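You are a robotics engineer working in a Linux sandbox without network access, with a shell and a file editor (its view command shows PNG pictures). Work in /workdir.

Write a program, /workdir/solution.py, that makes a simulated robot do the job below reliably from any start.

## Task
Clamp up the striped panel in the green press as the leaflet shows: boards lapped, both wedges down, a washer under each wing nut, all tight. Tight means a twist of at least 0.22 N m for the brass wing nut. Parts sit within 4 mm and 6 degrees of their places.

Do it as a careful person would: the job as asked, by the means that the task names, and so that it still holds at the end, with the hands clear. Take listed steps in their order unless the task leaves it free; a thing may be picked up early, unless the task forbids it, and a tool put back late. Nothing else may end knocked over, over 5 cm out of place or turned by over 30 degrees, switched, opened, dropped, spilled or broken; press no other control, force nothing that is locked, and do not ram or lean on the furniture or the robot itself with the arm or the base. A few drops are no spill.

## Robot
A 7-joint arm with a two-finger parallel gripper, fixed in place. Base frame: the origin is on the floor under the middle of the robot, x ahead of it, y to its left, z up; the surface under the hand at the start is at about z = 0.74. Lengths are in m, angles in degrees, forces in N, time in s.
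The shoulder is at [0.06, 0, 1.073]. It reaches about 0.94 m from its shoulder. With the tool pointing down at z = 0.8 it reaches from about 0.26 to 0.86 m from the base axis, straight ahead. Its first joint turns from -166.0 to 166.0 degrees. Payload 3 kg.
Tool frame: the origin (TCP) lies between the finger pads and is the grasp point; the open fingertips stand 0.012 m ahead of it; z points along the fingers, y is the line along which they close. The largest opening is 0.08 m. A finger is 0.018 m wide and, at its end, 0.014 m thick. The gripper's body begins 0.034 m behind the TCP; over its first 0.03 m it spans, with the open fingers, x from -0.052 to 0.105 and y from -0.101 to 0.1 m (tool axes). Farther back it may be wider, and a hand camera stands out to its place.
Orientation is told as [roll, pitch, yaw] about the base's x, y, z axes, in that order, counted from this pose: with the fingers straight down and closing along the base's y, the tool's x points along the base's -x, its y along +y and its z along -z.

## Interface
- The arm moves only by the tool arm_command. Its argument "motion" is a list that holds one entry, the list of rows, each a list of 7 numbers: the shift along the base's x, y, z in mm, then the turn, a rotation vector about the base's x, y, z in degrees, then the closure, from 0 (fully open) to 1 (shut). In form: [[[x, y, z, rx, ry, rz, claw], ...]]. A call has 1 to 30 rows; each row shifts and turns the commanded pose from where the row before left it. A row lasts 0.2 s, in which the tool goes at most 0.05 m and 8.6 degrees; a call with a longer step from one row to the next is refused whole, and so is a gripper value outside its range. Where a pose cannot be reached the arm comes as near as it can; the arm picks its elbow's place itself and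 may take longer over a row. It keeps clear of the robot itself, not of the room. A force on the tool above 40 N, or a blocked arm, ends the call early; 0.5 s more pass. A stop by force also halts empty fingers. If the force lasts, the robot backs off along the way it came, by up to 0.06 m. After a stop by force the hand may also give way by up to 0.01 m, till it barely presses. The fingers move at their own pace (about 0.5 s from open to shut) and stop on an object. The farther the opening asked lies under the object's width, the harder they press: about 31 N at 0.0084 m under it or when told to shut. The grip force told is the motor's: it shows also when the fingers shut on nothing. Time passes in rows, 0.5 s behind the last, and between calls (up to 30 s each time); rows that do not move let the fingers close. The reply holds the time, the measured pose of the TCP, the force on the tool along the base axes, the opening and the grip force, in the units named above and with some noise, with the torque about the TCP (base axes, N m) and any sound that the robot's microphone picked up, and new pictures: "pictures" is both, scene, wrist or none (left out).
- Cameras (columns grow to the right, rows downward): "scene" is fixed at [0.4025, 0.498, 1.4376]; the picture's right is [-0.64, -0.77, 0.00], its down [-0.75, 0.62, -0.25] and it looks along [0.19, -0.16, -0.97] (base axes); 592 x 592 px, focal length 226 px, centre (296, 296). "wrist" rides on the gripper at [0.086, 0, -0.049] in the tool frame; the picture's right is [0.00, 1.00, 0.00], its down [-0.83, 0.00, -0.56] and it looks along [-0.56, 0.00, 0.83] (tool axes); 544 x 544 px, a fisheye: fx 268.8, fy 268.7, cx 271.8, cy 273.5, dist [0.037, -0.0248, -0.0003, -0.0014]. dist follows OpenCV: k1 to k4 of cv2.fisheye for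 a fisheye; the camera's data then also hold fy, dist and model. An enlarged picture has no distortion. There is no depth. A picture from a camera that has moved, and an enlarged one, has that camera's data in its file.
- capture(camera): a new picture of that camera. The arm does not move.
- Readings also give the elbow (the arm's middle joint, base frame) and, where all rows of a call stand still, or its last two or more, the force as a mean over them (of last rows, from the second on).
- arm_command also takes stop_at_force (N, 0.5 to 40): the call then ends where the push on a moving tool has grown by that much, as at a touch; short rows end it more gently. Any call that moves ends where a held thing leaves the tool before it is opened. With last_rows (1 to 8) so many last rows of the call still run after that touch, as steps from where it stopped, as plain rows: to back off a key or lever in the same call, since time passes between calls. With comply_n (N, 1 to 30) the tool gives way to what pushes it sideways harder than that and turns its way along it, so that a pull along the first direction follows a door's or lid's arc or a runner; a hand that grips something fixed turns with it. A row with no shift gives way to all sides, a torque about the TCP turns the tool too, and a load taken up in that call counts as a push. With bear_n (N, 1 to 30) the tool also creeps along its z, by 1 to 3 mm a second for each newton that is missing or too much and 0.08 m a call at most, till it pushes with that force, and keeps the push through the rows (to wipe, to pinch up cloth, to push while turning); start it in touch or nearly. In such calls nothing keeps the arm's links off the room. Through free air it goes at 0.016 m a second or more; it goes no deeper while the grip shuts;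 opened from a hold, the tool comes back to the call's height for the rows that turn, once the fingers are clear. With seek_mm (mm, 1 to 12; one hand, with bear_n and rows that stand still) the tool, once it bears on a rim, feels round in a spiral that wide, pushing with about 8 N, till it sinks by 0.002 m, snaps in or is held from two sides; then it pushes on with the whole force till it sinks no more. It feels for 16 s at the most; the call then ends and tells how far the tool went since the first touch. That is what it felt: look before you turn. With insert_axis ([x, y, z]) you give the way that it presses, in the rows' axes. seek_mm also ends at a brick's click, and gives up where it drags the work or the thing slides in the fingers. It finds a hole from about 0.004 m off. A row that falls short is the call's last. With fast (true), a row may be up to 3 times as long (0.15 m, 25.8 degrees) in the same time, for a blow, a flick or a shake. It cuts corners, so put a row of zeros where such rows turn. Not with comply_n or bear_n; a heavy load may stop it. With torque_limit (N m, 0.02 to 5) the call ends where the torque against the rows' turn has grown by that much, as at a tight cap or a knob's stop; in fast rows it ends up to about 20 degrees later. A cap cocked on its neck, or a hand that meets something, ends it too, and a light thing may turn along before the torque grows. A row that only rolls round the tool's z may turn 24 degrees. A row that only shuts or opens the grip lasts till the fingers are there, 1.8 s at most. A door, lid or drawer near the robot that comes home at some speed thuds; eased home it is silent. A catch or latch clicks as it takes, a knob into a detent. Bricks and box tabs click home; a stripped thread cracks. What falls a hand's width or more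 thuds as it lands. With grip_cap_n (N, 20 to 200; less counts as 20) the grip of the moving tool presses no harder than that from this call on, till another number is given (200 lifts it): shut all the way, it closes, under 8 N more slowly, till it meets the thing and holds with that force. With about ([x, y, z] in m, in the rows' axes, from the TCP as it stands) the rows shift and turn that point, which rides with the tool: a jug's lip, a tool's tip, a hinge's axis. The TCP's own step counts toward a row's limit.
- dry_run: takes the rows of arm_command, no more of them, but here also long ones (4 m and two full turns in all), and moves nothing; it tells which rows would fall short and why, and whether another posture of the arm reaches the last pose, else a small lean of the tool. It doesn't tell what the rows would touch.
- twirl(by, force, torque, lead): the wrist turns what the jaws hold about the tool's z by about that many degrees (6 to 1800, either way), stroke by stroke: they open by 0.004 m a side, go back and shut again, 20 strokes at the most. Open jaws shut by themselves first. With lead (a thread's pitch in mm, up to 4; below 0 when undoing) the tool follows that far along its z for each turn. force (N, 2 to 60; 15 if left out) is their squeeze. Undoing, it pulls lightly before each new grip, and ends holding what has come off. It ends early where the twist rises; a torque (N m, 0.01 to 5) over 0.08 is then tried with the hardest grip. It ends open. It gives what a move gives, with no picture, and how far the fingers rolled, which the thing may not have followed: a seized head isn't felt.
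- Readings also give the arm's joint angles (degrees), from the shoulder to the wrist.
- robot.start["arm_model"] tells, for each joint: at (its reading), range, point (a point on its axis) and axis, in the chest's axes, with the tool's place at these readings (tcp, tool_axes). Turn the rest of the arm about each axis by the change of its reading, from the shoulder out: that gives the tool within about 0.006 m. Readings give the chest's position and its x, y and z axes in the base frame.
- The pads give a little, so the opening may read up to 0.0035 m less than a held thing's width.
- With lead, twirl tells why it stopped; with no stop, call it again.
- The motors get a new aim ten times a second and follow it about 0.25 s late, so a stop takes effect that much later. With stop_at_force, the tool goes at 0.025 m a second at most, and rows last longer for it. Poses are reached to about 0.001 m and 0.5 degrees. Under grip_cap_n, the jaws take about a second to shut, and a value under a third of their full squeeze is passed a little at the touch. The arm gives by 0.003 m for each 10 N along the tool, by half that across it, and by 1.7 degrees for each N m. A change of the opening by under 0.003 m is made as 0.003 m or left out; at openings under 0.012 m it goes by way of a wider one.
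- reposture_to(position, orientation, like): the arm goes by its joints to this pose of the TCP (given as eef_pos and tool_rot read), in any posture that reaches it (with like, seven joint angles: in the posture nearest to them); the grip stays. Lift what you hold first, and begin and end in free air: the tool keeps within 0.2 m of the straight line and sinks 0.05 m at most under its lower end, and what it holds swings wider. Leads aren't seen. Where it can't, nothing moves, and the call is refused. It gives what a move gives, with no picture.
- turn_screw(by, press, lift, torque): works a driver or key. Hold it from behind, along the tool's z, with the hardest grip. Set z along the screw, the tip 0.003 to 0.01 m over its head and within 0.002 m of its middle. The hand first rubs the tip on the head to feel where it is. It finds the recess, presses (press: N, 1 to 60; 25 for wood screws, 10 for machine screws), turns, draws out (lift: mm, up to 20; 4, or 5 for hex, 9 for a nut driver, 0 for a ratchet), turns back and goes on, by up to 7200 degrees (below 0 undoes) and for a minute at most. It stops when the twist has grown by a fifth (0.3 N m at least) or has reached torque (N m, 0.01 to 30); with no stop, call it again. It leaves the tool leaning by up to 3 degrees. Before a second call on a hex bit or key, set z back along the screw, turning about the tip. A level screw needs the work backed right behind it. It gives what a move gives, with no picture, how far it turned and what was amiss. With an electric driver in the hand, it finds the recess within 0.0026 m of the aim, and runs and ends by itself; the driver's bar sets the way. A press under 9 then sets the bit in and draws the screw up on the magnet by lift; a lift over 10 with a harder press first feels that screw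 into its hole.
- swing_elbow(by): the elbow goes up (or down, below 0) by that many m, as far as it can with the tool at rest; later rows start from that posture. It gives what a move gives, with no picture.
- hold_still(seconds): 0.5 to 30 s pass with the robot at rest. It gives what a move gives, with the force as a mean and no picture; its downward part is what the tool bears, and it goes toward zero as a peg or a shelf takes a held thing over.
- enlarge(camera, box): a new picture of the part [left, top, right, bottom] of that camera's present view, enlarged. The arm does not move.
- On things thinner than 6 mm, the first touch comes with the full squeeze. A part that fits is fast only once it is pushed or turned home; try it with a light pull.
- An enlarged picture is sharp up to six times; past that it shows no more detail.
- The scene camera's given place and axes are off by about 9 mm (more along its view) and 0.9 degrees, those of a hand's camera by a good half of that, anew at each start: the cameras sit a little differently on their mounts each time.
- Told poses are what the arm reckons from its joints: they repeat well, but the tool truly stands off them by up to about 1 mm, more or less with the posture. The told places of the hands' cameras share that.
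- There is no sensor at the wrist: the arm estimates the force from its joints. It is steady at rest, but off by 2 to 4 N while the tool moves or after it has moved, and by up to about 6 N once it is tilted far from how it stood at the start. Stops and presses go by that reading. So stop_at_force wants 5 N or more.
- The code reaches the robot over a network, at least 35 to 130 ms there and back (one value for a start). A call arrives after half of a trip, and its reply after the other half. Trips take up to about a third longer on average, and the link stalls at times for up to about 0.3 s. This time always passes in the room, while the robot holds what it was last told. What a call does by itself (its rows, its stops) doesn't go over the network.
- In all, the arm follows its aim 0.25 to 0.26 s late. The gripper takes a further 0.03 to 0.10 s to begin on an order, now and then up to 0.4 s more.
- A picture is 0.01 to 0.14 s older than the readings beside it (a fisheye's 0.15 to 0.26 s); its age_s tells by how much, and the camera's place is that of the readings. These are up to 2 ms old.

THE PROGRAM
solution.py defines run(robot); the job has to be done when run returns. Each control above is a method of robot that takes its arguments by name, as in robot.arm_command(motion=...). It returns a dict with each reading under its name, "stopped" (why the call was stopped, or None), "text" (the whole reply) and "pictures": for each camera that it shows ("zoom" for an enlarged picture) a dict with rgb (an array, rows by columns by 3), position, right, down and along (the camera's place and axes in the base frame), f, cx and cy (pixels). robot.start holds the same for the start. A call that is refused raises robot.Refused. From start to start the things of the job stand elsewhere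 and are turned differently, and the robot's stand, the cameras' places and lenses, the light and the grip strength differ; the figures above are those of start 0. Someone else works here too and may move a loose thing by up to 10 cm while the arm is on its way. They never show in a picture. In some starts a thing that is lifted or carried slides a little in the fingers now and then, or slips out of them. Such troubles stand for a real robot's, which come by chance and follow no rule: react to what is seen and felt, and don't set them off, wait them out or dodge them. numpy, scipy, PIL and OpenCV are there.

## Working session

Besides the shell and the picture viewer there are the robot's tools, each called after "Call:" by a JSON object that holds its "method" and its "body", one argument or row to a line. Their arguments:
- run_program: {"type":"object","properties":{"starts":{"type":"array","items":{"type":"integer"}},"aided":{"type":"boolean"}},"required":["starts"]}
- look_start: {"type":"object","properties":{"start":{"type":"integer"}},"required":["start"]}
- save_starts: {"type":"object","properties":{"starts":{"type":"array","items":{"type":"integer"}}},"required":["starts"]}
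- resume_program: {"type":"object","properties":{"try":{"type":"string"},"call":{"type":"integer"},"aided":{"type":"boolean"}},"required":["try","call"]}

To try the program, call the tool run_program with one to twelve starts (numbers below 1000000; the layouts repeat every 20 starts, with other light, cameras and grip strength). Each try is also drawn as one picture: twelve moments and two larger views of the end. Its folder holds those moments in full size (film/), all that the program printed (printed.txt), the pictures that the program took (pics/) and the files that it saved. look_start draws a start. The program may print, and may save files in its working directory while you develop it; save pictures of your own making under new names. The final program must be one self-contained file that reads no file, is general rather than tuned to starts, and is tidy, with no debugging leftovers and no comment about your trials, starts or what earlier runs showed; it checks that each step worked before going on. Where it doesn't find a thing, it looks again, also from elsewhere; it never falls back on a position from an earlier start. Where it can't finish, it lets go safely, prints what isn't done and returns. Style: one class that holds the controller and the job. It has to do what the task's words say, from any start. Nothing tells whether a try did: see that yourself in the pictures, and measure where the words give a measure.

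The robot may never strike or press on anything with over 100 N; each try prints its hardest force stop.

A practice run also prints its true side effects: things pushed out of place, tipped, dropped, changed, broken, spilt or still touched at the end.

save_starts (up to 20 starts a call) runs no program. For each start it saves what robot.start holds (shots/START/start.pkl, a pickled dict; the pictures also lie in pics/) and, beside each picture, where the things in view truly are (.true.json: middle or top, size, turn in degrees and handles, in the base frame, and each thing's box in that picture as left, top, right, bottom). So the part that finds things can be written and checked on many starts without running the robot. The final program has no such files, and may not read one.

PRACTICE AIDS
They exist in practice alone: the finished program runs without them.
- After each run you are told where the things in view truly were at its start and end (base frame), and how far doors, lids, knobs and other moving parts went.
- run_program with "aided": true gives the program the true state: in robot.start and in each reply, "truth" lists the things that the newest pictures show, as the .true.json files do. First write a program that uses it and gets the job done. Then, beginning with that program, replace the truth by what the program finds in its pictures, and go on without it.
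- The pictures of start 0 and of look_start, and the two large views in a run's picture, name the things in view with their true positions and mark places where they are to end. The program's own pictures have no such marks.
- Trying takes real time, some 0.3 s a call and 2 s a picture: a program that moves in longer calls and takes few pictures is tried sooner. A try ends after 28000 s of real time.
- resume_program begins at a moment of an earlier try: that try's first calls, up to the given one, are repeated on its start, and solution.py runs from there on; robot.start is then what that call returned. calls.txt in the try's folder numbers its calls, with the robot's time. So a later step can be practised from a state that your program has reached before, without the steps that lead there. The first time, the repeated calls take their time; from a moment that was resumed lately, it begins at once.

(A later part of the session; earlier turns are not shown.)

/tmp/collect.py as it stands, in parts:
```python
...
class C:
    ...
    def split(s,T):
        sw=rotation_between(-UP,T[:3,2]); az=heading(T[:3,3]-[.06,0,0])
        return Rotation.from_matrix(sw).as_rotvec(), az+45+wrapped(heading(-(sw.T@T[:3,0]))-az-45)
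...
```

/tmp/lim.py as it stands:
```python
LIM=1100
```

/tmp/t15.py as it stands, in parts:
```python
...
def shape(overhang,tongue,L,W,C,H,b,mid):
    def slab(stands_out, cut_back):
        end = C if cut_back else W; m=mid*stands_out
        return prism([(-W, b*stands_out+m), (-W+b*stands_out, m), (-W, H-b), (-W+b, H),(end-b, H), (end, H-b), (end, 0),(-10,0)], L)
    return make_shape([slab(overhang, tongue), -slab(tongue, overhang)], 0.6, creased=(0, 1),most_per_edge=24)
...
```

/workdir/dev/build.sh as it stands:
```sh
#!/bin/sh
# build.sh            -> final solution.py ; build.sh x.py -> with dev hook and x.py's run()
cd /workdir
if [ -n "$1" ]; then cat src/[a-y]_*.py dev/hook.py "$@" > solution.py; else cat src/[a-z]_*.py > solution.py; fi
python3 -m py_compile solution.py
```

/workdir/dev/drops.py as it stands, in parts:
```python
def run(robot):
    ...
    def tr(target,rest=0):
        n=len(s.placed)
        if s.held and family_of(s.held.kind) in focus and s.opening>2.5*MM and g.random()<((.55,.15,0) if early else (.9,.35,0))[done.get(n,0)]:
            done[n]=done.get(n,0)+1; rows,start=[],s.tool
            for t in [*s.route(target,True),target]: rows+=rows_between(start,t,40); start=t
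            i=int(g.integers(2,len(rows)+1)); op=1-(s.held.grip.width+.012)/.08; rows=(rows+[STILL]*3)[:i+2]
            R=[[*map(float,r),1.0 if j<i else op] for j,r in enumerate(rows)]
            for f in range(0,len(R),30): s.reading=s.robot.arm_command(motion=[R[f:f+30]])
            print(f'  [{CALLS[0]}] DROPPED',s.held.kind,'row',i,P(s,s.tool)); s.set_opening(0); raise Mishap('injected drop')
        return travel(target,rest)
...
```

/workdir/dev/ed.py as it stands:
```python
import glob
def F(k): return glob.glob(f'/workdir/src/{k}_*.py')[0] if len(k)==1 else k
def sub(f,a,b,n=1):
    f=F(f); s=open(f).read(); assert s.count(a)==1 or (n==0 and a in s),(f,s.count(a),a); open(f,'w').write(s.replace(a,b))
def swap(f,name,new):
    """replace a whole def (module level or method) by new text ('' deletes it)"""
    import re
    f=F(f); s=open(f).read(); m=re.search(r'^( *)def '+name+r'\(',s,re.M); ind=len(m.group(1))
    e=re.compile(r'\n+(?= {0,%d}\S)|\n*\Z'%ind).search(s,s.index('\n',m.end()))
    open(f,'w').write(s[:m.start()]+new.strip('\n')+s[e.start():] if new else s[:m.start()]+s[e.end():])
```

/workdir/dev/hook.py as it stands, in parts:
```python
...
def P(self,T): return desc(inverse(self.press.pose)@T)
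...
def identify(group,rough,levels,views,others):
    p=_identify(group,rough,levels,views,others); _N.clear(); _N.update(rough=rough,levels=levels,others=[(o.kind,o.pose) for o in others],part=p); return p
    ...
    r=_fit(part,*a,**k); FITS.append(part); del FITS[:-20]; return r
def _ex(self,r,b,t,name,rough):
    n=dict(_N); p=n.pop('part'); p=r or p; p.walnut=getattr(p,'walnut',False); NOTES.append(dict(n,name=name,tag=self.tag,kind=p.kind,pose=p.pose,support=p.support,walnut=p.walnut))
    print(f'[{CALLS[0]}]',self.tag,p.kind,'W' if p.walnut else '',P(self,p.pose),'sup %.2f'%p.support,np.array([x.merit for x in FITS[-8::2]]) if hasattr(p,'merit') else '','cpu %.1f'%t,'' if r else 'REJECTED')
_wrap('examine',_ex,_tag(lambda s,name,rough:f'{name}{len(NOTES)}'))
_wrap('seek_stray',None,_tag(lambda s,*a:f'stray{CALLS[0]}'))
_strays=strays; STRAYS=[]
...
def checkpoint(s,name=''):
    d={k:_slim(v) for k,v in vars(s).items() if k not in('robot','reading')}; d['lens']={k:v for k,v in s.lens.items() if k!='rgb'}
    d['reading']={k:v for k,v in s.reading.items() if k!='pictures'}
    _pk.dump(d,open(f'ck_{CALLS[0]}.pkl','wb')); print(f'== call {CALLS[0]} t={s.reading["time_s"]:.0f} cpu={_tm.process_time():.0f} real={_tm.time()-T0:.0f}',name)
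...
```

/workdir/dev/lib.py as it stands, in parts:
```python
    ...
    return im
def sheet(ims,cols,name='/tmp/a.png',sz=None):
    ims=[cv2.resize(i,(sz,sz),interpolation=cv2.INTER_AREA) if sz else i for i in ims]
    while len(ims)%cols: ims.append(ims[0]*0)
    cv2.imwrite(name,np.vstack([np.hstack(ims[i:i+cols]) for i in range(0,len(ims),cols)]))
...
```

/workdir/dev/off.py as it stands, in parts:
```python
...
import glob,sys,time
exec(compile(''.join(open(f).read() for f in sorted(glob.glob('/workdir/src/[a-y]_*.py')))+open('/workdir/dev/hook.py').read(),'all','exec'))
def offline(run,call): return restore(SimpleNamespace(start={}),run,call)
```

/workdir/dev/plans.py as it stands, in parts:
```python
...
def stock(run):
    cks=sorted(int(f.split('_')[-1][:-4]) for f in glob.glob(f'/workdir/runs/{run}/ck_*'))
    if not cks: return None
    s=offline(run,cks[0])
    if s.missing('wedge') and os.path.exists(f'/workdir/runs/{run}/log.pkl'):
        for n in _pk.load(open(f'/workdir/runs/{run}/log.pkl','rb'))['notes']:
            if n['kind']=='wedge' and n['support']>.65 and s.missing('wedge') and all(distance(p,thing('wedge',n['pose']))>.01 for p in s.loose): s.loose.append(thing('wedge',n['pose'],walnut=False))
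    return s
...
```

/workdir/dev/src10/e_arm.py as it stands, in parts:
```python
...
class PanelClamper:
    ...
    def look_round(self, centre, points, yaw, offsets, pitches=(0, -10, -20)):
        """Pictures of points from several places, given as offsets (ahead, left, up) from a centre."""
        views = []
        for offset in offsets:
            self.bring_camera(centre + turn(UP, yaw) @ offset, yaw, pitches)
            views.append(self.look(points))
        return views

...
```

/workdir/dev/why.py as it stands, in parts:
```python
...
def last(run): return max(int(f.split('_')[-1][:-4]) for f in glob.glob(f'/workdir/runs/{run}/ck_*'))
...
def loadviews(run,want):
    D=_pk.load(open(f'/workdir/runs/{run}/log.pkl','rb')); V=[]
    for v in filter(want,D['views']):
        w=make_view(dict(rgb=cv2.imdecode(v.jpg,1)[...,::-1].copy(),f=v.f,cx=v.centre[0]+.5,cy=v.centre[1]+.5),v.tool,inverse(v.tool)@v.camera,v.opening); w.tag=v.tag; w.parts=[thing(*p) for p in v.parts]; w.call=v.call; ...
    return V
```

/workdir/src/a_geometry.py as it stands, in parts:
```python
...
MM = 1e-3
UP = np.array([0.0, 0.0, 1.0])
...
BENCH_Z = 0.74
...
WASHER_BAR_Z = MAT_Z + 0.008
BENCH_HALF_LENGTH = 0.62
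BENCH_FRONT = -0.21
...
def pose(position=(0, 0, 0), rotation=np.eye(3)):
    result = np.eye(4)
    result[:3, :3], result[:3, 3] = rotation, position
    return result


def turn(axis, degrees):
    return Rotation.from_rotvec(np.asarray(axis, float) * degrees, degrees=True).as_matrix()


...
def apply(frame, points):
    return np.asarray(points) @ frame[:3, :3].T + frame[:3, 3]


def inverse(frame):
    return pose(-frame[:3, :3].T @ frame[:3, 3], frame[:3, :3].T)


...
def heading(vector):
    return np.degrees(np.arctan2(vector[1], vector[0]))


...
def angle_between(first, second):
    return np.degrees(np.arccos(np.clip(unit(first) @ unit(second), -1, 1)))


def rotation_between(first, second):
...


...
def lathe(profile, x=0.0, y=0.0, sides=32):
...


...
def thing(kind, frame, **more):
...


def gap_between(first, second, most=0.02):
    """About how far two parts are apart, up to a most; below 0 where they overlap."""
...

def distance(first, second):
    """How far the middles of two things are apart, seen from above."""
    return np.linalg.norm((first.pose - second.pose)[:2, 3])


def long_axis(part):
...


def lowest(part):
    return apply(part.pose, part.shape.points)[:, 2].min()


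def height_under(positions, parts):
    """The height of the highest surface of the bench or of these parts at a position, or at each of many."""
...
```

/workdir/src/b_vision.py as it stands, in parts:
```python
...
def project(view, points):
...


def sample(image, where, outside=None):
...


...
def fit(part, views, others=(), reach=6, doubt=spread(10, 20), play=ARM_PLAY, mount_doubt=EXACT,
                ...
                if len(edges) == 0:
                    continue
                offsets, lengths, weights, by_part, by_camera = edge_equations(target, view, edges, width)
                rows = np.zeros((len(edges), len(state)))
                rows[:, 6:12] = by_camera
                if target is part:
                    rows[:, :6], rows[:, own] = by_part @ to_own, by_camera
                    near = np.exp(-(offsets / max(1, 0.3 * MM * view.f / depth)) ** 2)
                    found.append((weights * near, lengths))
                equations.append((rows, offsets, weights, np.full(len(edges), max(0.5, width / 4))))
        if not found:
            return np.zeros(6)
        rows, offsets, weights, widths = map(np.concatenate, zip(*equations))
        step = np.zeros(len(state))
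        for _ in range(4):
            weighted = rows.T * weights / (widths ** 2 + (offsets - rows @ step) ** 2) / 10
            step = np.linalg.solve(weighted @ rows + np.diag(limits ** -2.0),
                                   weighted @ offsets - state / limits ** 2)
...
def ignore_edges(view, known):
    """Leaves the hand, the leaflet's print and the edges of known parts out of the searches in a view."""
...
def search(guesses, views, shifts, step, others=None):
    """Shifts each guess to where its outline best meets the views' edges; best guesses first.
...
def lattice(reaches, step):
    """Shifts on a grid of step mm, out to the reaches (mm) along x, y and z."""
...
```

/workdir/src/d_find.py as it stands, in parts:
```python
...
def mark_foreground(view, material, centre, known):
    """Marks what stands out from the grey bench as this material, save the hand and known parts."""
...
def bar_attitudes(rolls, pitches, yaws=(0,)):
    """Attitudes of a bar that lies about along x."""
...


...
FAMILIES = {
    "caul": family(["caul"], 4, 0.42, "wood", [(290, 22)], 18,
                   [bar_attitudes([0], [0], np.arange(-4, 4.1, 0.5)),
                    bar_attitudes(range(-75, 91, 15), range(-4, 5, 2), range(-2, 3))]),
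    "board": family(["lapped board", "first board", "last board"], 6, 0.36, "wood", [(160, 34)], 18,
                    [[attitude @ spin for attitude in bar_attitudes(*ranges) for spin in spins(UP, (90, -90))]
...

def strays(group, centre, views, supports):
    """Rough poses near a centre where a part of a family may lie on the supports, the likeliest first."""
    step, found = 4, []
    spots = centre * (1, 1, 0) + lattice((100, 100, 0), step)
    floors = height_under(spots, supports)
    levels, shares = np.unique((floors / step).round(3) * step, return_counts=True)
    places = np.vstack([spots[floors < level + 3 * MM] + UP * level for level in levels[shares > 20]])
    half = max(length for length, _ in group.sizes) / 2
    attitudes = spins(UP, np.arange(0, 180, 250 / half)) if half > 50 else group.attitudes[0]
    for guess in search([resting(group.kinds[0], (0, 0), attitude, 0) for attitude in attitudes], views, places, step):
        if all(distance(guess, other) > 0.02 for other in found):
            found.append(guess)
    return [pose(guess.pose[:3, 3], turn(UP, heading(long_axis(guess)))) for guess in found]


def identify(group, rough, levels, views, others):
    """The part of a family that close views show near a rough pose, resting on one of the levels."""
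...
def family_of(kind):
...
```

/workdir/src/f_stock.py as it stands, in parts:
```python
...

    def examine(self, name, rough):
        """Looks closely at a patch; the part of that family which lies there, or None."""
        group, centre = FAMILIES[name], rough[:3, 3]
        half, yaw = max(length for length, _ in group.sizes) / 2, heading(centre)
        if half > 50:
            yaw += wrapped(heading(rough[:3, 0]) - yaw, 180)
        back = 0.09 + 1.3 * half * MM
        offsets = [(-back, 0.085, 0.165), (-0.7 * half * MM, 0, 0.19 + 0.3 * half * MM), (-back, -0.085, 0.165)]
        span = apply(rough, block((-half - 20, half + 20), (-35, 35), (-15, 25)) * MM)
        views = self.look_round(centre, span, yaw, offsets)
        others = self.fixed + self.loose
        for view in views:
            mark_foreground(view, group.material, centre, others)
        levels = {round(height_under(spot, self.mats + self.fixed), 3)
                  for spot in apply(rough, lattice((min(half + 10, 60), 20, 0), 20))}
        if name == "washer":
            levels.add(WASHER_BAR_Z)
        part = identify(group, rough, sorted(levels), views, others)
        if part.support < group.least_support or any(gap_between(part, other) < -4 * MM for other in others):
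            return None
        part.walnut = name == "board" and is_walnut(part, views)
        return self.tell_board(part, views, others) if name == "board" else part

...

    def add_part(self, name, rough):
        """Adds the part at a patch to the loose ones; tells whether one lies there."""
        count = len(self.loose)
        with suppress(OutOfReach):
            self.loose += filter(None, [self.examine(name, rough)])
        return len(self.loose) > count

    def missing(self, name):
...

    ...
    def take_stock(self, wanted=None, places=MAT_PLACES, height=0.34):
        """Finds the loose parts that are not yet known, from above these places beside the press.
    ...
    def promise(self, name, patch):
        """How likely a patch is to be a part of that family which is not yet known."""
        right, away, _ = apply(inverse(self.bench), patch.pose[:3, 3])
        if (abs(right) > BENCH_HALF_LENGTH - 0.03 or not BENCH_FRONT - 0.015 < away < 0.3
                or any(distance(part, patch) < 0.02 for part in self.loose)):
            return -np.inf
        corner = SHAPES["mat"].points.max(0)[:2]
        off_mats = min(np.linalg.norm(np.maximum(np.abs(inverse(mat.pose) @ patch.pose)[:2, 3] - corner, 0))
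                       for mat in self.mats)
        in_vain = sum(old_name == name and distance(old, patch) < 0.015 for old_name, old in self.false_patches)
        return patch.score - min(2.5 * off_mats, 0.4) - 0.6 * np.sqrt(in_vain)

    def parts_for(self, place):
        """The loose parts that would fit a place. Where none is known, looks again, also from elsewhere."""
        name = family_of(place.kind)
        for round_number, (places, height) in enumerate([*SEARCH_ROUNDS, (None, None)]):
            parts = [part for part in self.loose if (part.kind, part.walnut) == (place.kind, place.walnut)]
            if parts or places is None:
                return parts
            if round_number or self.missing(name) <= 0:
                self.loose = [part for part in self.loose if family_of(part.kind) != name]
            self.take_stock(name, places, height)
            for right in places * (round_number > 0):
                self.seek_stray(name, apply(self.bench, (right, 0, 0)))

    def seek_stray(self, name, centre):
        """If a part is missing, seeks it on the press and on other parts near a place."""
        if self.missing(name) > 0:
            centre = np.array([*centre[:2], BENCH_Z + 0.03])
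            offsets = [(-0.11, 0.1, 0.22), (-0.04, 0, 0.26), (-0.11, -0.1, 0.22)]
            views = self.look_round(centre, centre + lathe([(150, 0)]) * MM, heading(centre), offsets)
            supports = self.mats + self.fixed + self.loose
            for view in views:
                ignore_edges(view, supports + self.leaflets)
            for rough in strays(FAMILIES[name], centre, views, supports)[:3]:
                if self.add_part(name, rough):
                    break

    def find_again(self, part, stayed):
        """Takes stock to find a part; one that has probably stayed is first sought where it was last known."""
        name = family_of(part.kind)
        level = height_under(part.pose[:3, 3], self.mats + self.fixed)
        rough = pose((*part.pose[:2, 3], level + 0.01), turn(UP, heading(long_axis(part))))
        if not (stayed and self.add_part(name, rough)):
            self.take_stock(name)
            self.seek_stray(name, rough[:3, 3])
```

```bash
cd /workdir && sed -i "s/if k not in('robot','reading')}/if k not in('robot','reading') and not callable(v)}/" dev/hook.py && cat > dev/dr.sh <<'E'
#!/bin/sh
# dr.sh RUN [n]: drops and what followed
sed -n '/DROPPED\|held thing left/,$p' /workdir/runs/$1/out.txt | grep -E "DROPPED|^\[[0-9]+\]|A try|GAVE|Stopped|Error|stopped:.*over|push|NOT OK" | grep -v "injected" | sed 's/A try with the .* failed:/FAIL/; s/cpu [0-9.]*//; s/\.[0-9]*\([] ]\)/\1/g' | tr -s ' ' | cut -c1-110 | head -${2:-60}
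E
sed -i 's/s\/\\.\[0-9\]\*\\(\[\] \]\\)\/\\1\/g/s\/sup 0\\.\/s\/; s\/\\.[0-9]*\\([] ]\\)\/\\1\/g/' dev/dr.sh; for k in 0 4 14; do echo == $k; sh dev/dr.sh 040_start$k 45; done
```

```text
== 0
 [190] DROPPED caul row 6 [258 -54 113 ] [-179 -0 -62]
[214] caul21 caul [315 -9 4 ] [14 -2 95] s66 
 [222] DROPPED caul row 2 [268 -46 111] [-179 -0 -94]
[246] caul22 caul [272 -4 -3] [ 0 0 85] s77 
hook persist AttributeError("Can't get local object 'run.<locals>.tr'")
[297] board23 first board W [-225 -33 -4 ] [ 0 -0 0] s62 
hook persist AttributeError("Can't get local object 'run.<locals>.tr'")
hook persist AttributeError("Can't get local object 'run.<locals>.tr'")
 [358] DROPPED lapped board row 10 [-61 -0 112] [-179 0 -89]
[370] board24 lapped board W [-50 -7 37] [ 0 -2 -179] s33 
FAIL the lapped board is no longer where it was.
[384] board25 lapped board W [-53 -1 24] [ -0 0 -180 ] s68 
 push lapped board [-53 -1 24] [ -0 0 -180 ] none 
FAIL there is no way to take the lapped board.
[395] board26 lapped board W [-49 -10 29] [0 0 0] s46 
FAIL the lapped board is no longer where it was.
[409] board27 last board [-49 -0 19] [-0 10 -0 ] s94 REJECTED
[428] board28 first board [482 261 -4] [ 4 -8 -94] s13 REJECTED
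[434] board29 last board [417 229 -10] [-2 -5 -8 ] s10 REJECTED
[440] board30 last board [-453 -229 2] [ 0 21 89] s35 REJECTED
[446] board31 last board [ 493 -226 -20] [ 0 -14 -90 ] s32 REJECTED
[452] board32 last board [477 232 3] [-6 19 74] s08 REJECTED
[459] board33 last board [ 113 -225 -12] [ 0 4 90 ] s35 REJECTED
[465] strays lapped board 11 
[471] board34 last board [-40 -28 7] [ 3 13 90] s19 REJECTED
 if _tm.time()-T0>LIMIT[0]: raise RuntimeError('watchdog')
RuntimeError: watchdog
== 4
 [188] DROPPED caul row 3 [ 41 56 115] [179 -0 -0]
[200] caul22 caul [ 3 68 18] [ -52 2 -179] s17 REJECTED
[220] caul23 caul [ 478 -221 -6] [-46 -0 180 ] s45 
 [228] DROPPED caul row 17 [ 41 57 115] [179 0 0 ]
[240] caul24 caul [12 68 17] [ 89 -1 -179] s23 REJECTED
[264] caul25 caul [ 194 -211 -8] [-60 -0 180 ] s34 REJECTED
[273] caul26 caul [547 262 -10 ] [ -3 -0 -174] s09 REJECTED
[279] caul27 caul [388 263 4] [ 88 -4 175] s07 REJECTED
[285] caul28 caul [-546 -220 -4] [-68 0 179] s27 REJECTED
[291] caul29 caul [-121 -218 -13] [ -3 0 179] s39 REJECTED
[297] caul30 caul [ 37 107 -1] [ 76 -2 178] s22 REJECTED
[303] strays caul 22 
[309] caul31 caul [23 34 14] [ 0 -2 -179] s19 REJECTED
[315] caul32 caul [32 59 43] [ 55 -1 -175] s14 REJECTED
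[321] caul33 caul [ 9 68 23] [ -31 -3 -168] s09 REJECTED
FAIL the caul has slid too far in the fingers.
[375] caul34 caul [339 -28 15] [-67 0 92] s48 
FAIL the caul is no longer where it was.
[408] caul35 caul [337 8 -3 ] [ 0 -0 93 ] s38 REJECTED
[414] caul36 caul [412 200 5] [ -30 -3 -138] s08 REJECTED
[426] caul37 caul [ 193 -212 -10] [-60 -0 180 ] s39 REJECTED
 if _tm.time()-T0>LIMIT[0]: raise RuntimeError('watchdog')
RuntimeError: watchdog
== 14
 [187] DROPPED caul row 3 [231 -49 112] [179 -0 -82]
[215] caul20 caul [248 -5 -3] [ 0 0 89] s67 
hook persist AttributeError("Can't get local object 'run.<locals>.tr'")
[262] board21 first board W [323 22 -4] [ 0 -1 0 ] s56 
 [270] DROPPED first board row 13 [-83 -8 110] [-179 0 -89]
[282] board22 last board [-83 1 21] [ 0 -0 -179] s32 REJECTED
[301] board23 last board [481 247 -11 ] [-2 8 89] s12 REJECTED
[308] board24 lapped board [-292 -224 -3] [ 0 16 -89] s28 REJECTED
[314] strays lapped board 15 
[326] board25 first board W [-23 -4 26] [-1 1 3] s43 
hook persist AttributeError("Can't get local object 'run.<locals>.tr'")
hook persist AttributeError("Can't get local object 'run.<locals>.tr'")
 [386] DROPPED lapped board row 13 [-24 -8 80] [-179 0 -90 ]
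[398] board26 lapped board W [-18 -0 23] [0 0 0] s58 
hook persist AttributeError("Can't get local object 'run.<locals>.tr'")
hook persist AttributeError("Can't get local object 'run.<locals>.tr'")
hook persist AttributeError("Can't get local object 'run.<locals>.tr'")
 [439] DROPPED lapped board row 12 [-31 -29 111] [-179 0 -75 ]
[451] board27 first board [-23 -11 29] [0 3 3] s18 REJECTED
[469] board28 first board [-211 -214 2] [ -4 40 -76] s04 REJECTED
[475] board29 last board [-450 -227 2 ] [-0 21 89] s29 REJECTED
 if _tm.time()-T0>LIMIT[0]: raise RuntimeError('watchdog')
RuntimeError: watchdog
```

```bash
cd /workdir && cat > dev/pic.py <<'E'
import sys,glob,cv2,numpy as np
# pic.py cols RUN:call ...  (raw picture of the last enlarge/capture at or before that call)
ims=[]
for a in sys.argv[2:]:
    run,call=a.split(':'); C=[l.split() for l in open(f'/workdir/runs/{run}/calls.txt')]
    n=sum(c[-1]=='enlarge' and int(c[0])<=int(call) for c in C if c and c[0].isdigit())
    im=cv2.resize(cv2.imread(sorted(glob.glob(f'/workdir/runs/{run}/pics/*zoom*.png'))[n-1]),(440,440)); cv2.putText(im,a[4:],(4,18),0,.55,(0,255,0),2); ims.append(im)
c=int(sys.argv[1]); ims+=[ims[0]*0]*(-len(ims)%c); cv2.imwrite('/tmp/a.png',np.vstack([np.hstack(ims[i:i+c]) for i in range(0,len(ims),c)]))
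E
ls runs/040_start0/pics | tail -3; python3 dev/pic.py 4 040_start0:368 040_start0:382 040_start0:393 040_start0:407 040_start4:198 040_start4:238 040_start14:280 040_start14:449
```

```text
523_zoom.png
525_zoom.json
525_zoom.png
```

View /tmp/a.png

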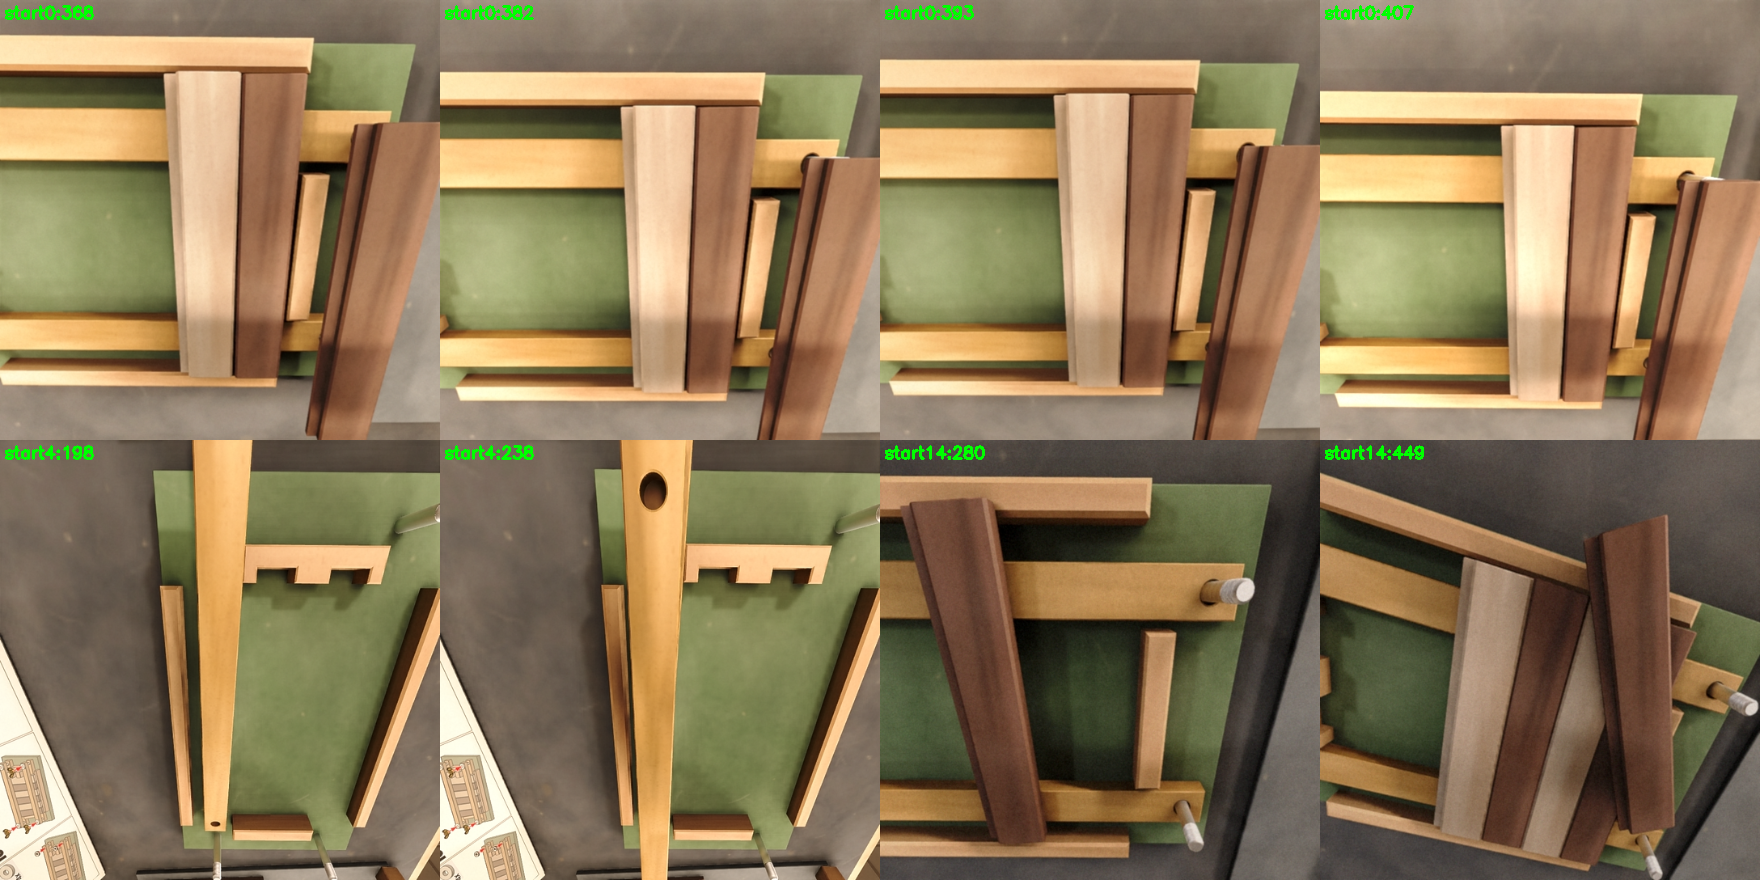

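```bash
cd /workdir && cat > /tmp/e.py <<'E'
exec(open('/workdir/dev/ed.py').read())
swap('d','strays','''
def strays(group, centre, views, supports):
    """Guesses of how a part of a family may lie on the supports near a centre, the likeliest first."""
    half, found = max(length for length, _ in group.sizes) / 2, []
    step, attitudes = 4, group.attitudes[0]
    if half > 50:
        along_x = rotation_between(long_axis(thing(group.kinds[0], pose())), np.eye(3)[0])
        step, attitudes = 7, bar_attitudes([0], np.arange(-2, 3) * 750 / half, np.arange(0, 180, 400 / half)) @ along_x
    shifts = lattice((100, 100, 44), step)
    heights = (centre + shifts)[:, 2] - height_under(centre + shifts, supports)
    guesses = [thing(group.kinds[0], pose(centre, attitude)) for attitude in attitudes]
    for guess in search(guesses, views, shifts[(heights > 0) & (heights < 1.2 * half * MM)], step):
        if all(distance(guess, other) > 0.02 for other in found):
            found.append(guess)
    return found
''')
sub('b','''                    found.append((weights * near, lengths))
''','''                    novel = sample(view.novel, project(view, apply(part.pose, edges[:, :3]))[None])[0]
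                    found.append((weights * near * novel, lengths * np.maximum(novel, 0.1)))
''')
sub('f','def examine(self, name, rough):','def examine(self, name, rough, levels):')
sub('f','''            mark_foreground(view, group.material, centre, others)
        levels = {round(height_under(spot, self.mats + self.fixed), 3)
                  for spot in apply(rough, lattice((min(half + 10, 60), 20, 0), 20))}
        if name == "washer":
            levels.add(WASHER_BAR_Z)
        part = identify(group, rough, sorted(levels), views, others)
        if part.support < group.least_support or any(gap_between(part, other) < -4 * MM for other in others):
            return None
''','''            mark_foreground(view, group.material, centre, others)
            ignore_edges(view, self.fixed)
        floors = height_under(apply(rough, lattice((min(half + 10, 60), 20, 0), 20)), self.mats + self.fixed)
        levels = np.r_[levels, floors, [WASHER_BAR_Z] * (name == "washer")]
        part = identify(group, rough, np.unique(levels.round(3)), views, others)
        if (part.support < group.least_support
                or any(gap_between(part, other) < -4 * MM or encloses(other, part.pose[:3, 3]) for other in others)):
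            return None
''')
sub('a','''def distance(first''','''def encloses(part, point):
    local = np.r_[apply(inverse(part.pose), point), 1]
    return any((faces @ local < MM).all() for faces in part.shape.planes)


def distance(first''')
sub('f','def add_part(self, name, rough):','def add_part(self, name, rough, levels=()):')
sub('f','[self.examine(name, rough)]','[self.examine(name, rough, levels)]')
swap('f','seek_stray','''
    def seek_stray(self, name, place):
        """Seeks a part that may have fallen onto the press or onto other parts; tells whether it was found."""
        centre = np.array([*place[:2], BENCH_Z + 0.046])
        offsets = [(-0.11, 0.1, 0.21), (-0.04, 0, 0.25), (-0.11, -0.1, 0.21)]
        views = self.look_round(centre, centre + lathe([(160, 0)]) * MM, heading(centre), offsets)
        supports = self.mats + self.fixed + self.loose
        for view in views:
            ignore_edges(view, supports + self.leaflets)
        return any(self.add_part(name, lengthwise(guess), lowest(guess) + np.array([-4, 0, 4]) * MM)
                   for guess in strays(FAMILIES[name], centre, views, supports)[:3])
''')
swap('f','find_again','''
    def find_again(self, part, stayed):
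        """Takes stock to find a part; one that has probably stayed is first sought where it was last known."""
        name, place = family_of(part.kind), part.pose[:3, 3]
        rough = pose((*place[:2], height_under(place, self.mats + self.fixed) + 0.01),
                     turn(UP, heading(long_axis(part))))
        if not (stayed and (self.add_part(name, rough) or self.seek_stray(name, place))):
            self.take_stock(name)
            if not stayed and self.missing(name) > 0:
                self.seek_stray(name, place)
''')
sub('f','''                self.seek_stray(name, apply(self.bench, (right, 0, 0)))
''','''                if self.missing(name) > 0:
                    self.seek_stray(name, apply(self.bench, (right, 0, 0)))
''')
sub('a','''def lowest(part)''','''def lengthwise(part):
    """A frame in a part's middle with a level y. Its x runs along the part, and is level too unless that is long."""
    axis = long_axis(part)
    pitch = angle_between(axis, UP) - 90 if part.shape.radius > 0.05 else 0
    return pose(part.pose[:3, 3], turn(UP, heading(axis)) @ turn((0, 1, 0), pitch))


def lowest(part)''')
sub('f','''        if (abs(right) > BENCH_HALF_LENGTH - 0.03 or not BENCH_FRONT - 0.015 < away < 0.3
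''','''        front = BENCH_FRONT + (0.012 if name in ("caul", "board") else -0.015)
        if (abs(right) > BENCH_HALF_LENGTH - 0.03 or not front < away < 0.3
''')
sub('/workdir/dev/hook.py','def _ex(self,r,b,t,name,rough):','def _ex(self,r,b,t,name,rough,*a):')
sub('/workdir/dev/hook.py','lambda s,name,rough:','lambda s,name,*a:')
sub('/workdir/dev/drops.py',"i=int(g.integers(2,len(rows)+1))","i=int(g.integers(2,len(rows)+1-3*early))")
E
python3 /tmp/e.py; cat > /tmp/t.py <<'E'
import sys; sys.argv=sys.argv[:1]
exec(open('/workdir/dev/plans.py').read())
M=collections.defaultdict(list)
for r in glob.glob('runs/03[79]_*'):
    s=stock(r[5:])
    for p in s.loose: M[family_of(p.kind)].append(apply(inverse(s.bench),p.pose[:3,3])[1])
print({k:np.sort(v)[:3]*1e3 for k,v in M.items()})
s=offline('039_start139',last('039_start139'))
V=loadviews('039_start139',lambda v:v.tag=='press2' and 1300<v.call<1306)
s.look_round=lambda *a,**k:V*3
for name in ('nut','washer','wedge','caul','board'):
    p=[q for q in s.placed if family_of(q.kind)==name][-1]; s.placed.remove(p); print(P(s,p.pose))
    print(s.seek_stray(name,p.pose[:3,3]+(.03,.02,0))); s.placed.append(p); s.loose=[]
E
python3 /tmp/t.py
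```

```text
{'caul': array([-36.81, -34.35, -32.17]), 'board': array([-174.6 , -172.45, -166.87]), 'washer': array([-10.45,  -6.62,  -6.52]), 'nut': array([-199.99, -185.51, -185.12]), 'wedge': array([-204.84, -204.1 , -200.74])}
[-132.    -56.     55.84] [  0.    0.  107.2]
[1353] strays nut 5 cpu 15
[1353] nut0 nut  [-174.36  -19.71  -15.18] [  3.  -51.3  58.8] sup 0.46  cpu 5.2 
True
[-132.09  -56.4    48.56] [ 0.1 -0.  90. ]
[1353] strays washer 1 cpu 1
[1353] washer1 washer  [-209.28  -99.07  -18.18] [ 58.7   1.4 -83.7] sup 0.61  cpu 1.4 
True
[ 97.4 -22.   26.5] [0. 0. 0.]
[1353] strays wedge 6 cpu 7
[1353] wedge2 wedge  [ -4.38 -18.44  35.44] [-96.6  -4.3 -90.9] sup 0.13  cpu 3.6 REJECTED
[1353] wedge3 wedge  [ 12.54 -18.01  45.37] [131.6 -53.9 141. ] sup 0.09  cpu 3.3 REJECTED
[1353] wedge4 wedge  [ 37.84 -17.54  56.7 ] [  6.6   0.9 178.1] sup 0.11  cpu 4.0 REJECTED
False
[  0.81 -56.52  38.48] [  0.    0.3 179.9]
[1353] strays caul 28 cpu 38
[1353] caul5 caul  [-15.41 -62.96  69.53] [-12.9   1.9 179.5] sup 0.55  cpu 3.5 
True
[66.15  0.26 23.38] [ 0.7 -0.   0.2]
[1353] strays lapped board 24 cpu 24
[1353] board6 last board  [102.39 -33.51   8.24] [ 6.4 18.7 79. ] sup 0.33  cpu 7.0 REJECTED
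[1353] board7 last board  [136.73  41.45  36.29] [-17.6  10.3 168.8] sup 0.25  cpu 5.1 REJECTED
[1353] board8 last board  [ 45.32 -31.78  19.57] [ 9.6  4.  83.1] sup 0.13  cpu 6.3 REJECTED
False
```

```bash
cd /workdir && cat > /tmp/e.py <<'E'
exec(open('/workdir/dev/ed.py').read())
sub('d','''    guesses = [thing(group.kinds[0], pose(centre, attitude)) for attitude in attitudes]
    for guess in search(guesses, views, shifts[(heights > 0) & (heights < 1.2 * half * MM)], step):
''','''    guesses = []
    for strip in np.array_split(shifts[(heights > 0) & (heights < 1.2 * half * MM)], 4):
        guesses += search([thing(group.kinds[0], pose(centre, attitude)) for attitude in attitudes], views, strip, step)
    for guess in sorted(guesses, key=lambda guess: -guess.score):
''')
sub('b','np.maximum(novel, 0.1)','np.maximum(novel, 0.25)')
sub('f','''        if (part.support < group.least_support
''','''        if (part.support < group.least_support or lowest(part) < BENCH_Z - 5 * MM
''')
E
python3 /tmp/e.py; cat > /tmp/t.py <<'E'
import sys; sys.argv=sys.argv[:1]
exec(open('/workdir/dev/plans.py').read())
M=[]
for r in glob.glob('runs/03[479]_*'):
    s=stock(r[5:])
    M+=[(round((lowest(p)-BENCH_Z)*1e3,1),p.kind) for p in s.loose]
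    for p in s.loose:
        if any(encloses(o,p.pose[:3,3]) for o in s.loose+s.fixed if o is not p): print('ENC',r,p.kind)
print(sorted(M)[:5]); print(lengths if 0 else np.maximum(np.ones(2,np.uint8),.25).dtype)
E
python3 /tmp/t.py; echo "LIM=5200" > /tmp/lim.py; sh dev/build.sh /tmp/lim.py dev/drops.py
```

```text
[(np.float64(-1.0), 'nut'), (np.float64(-0.7), 'nut'), (np.float64(-0.6), 'nut'), (np.float64(-0.5), 'nut'), (np.float64(-0.3), 'caul')]
float64
```

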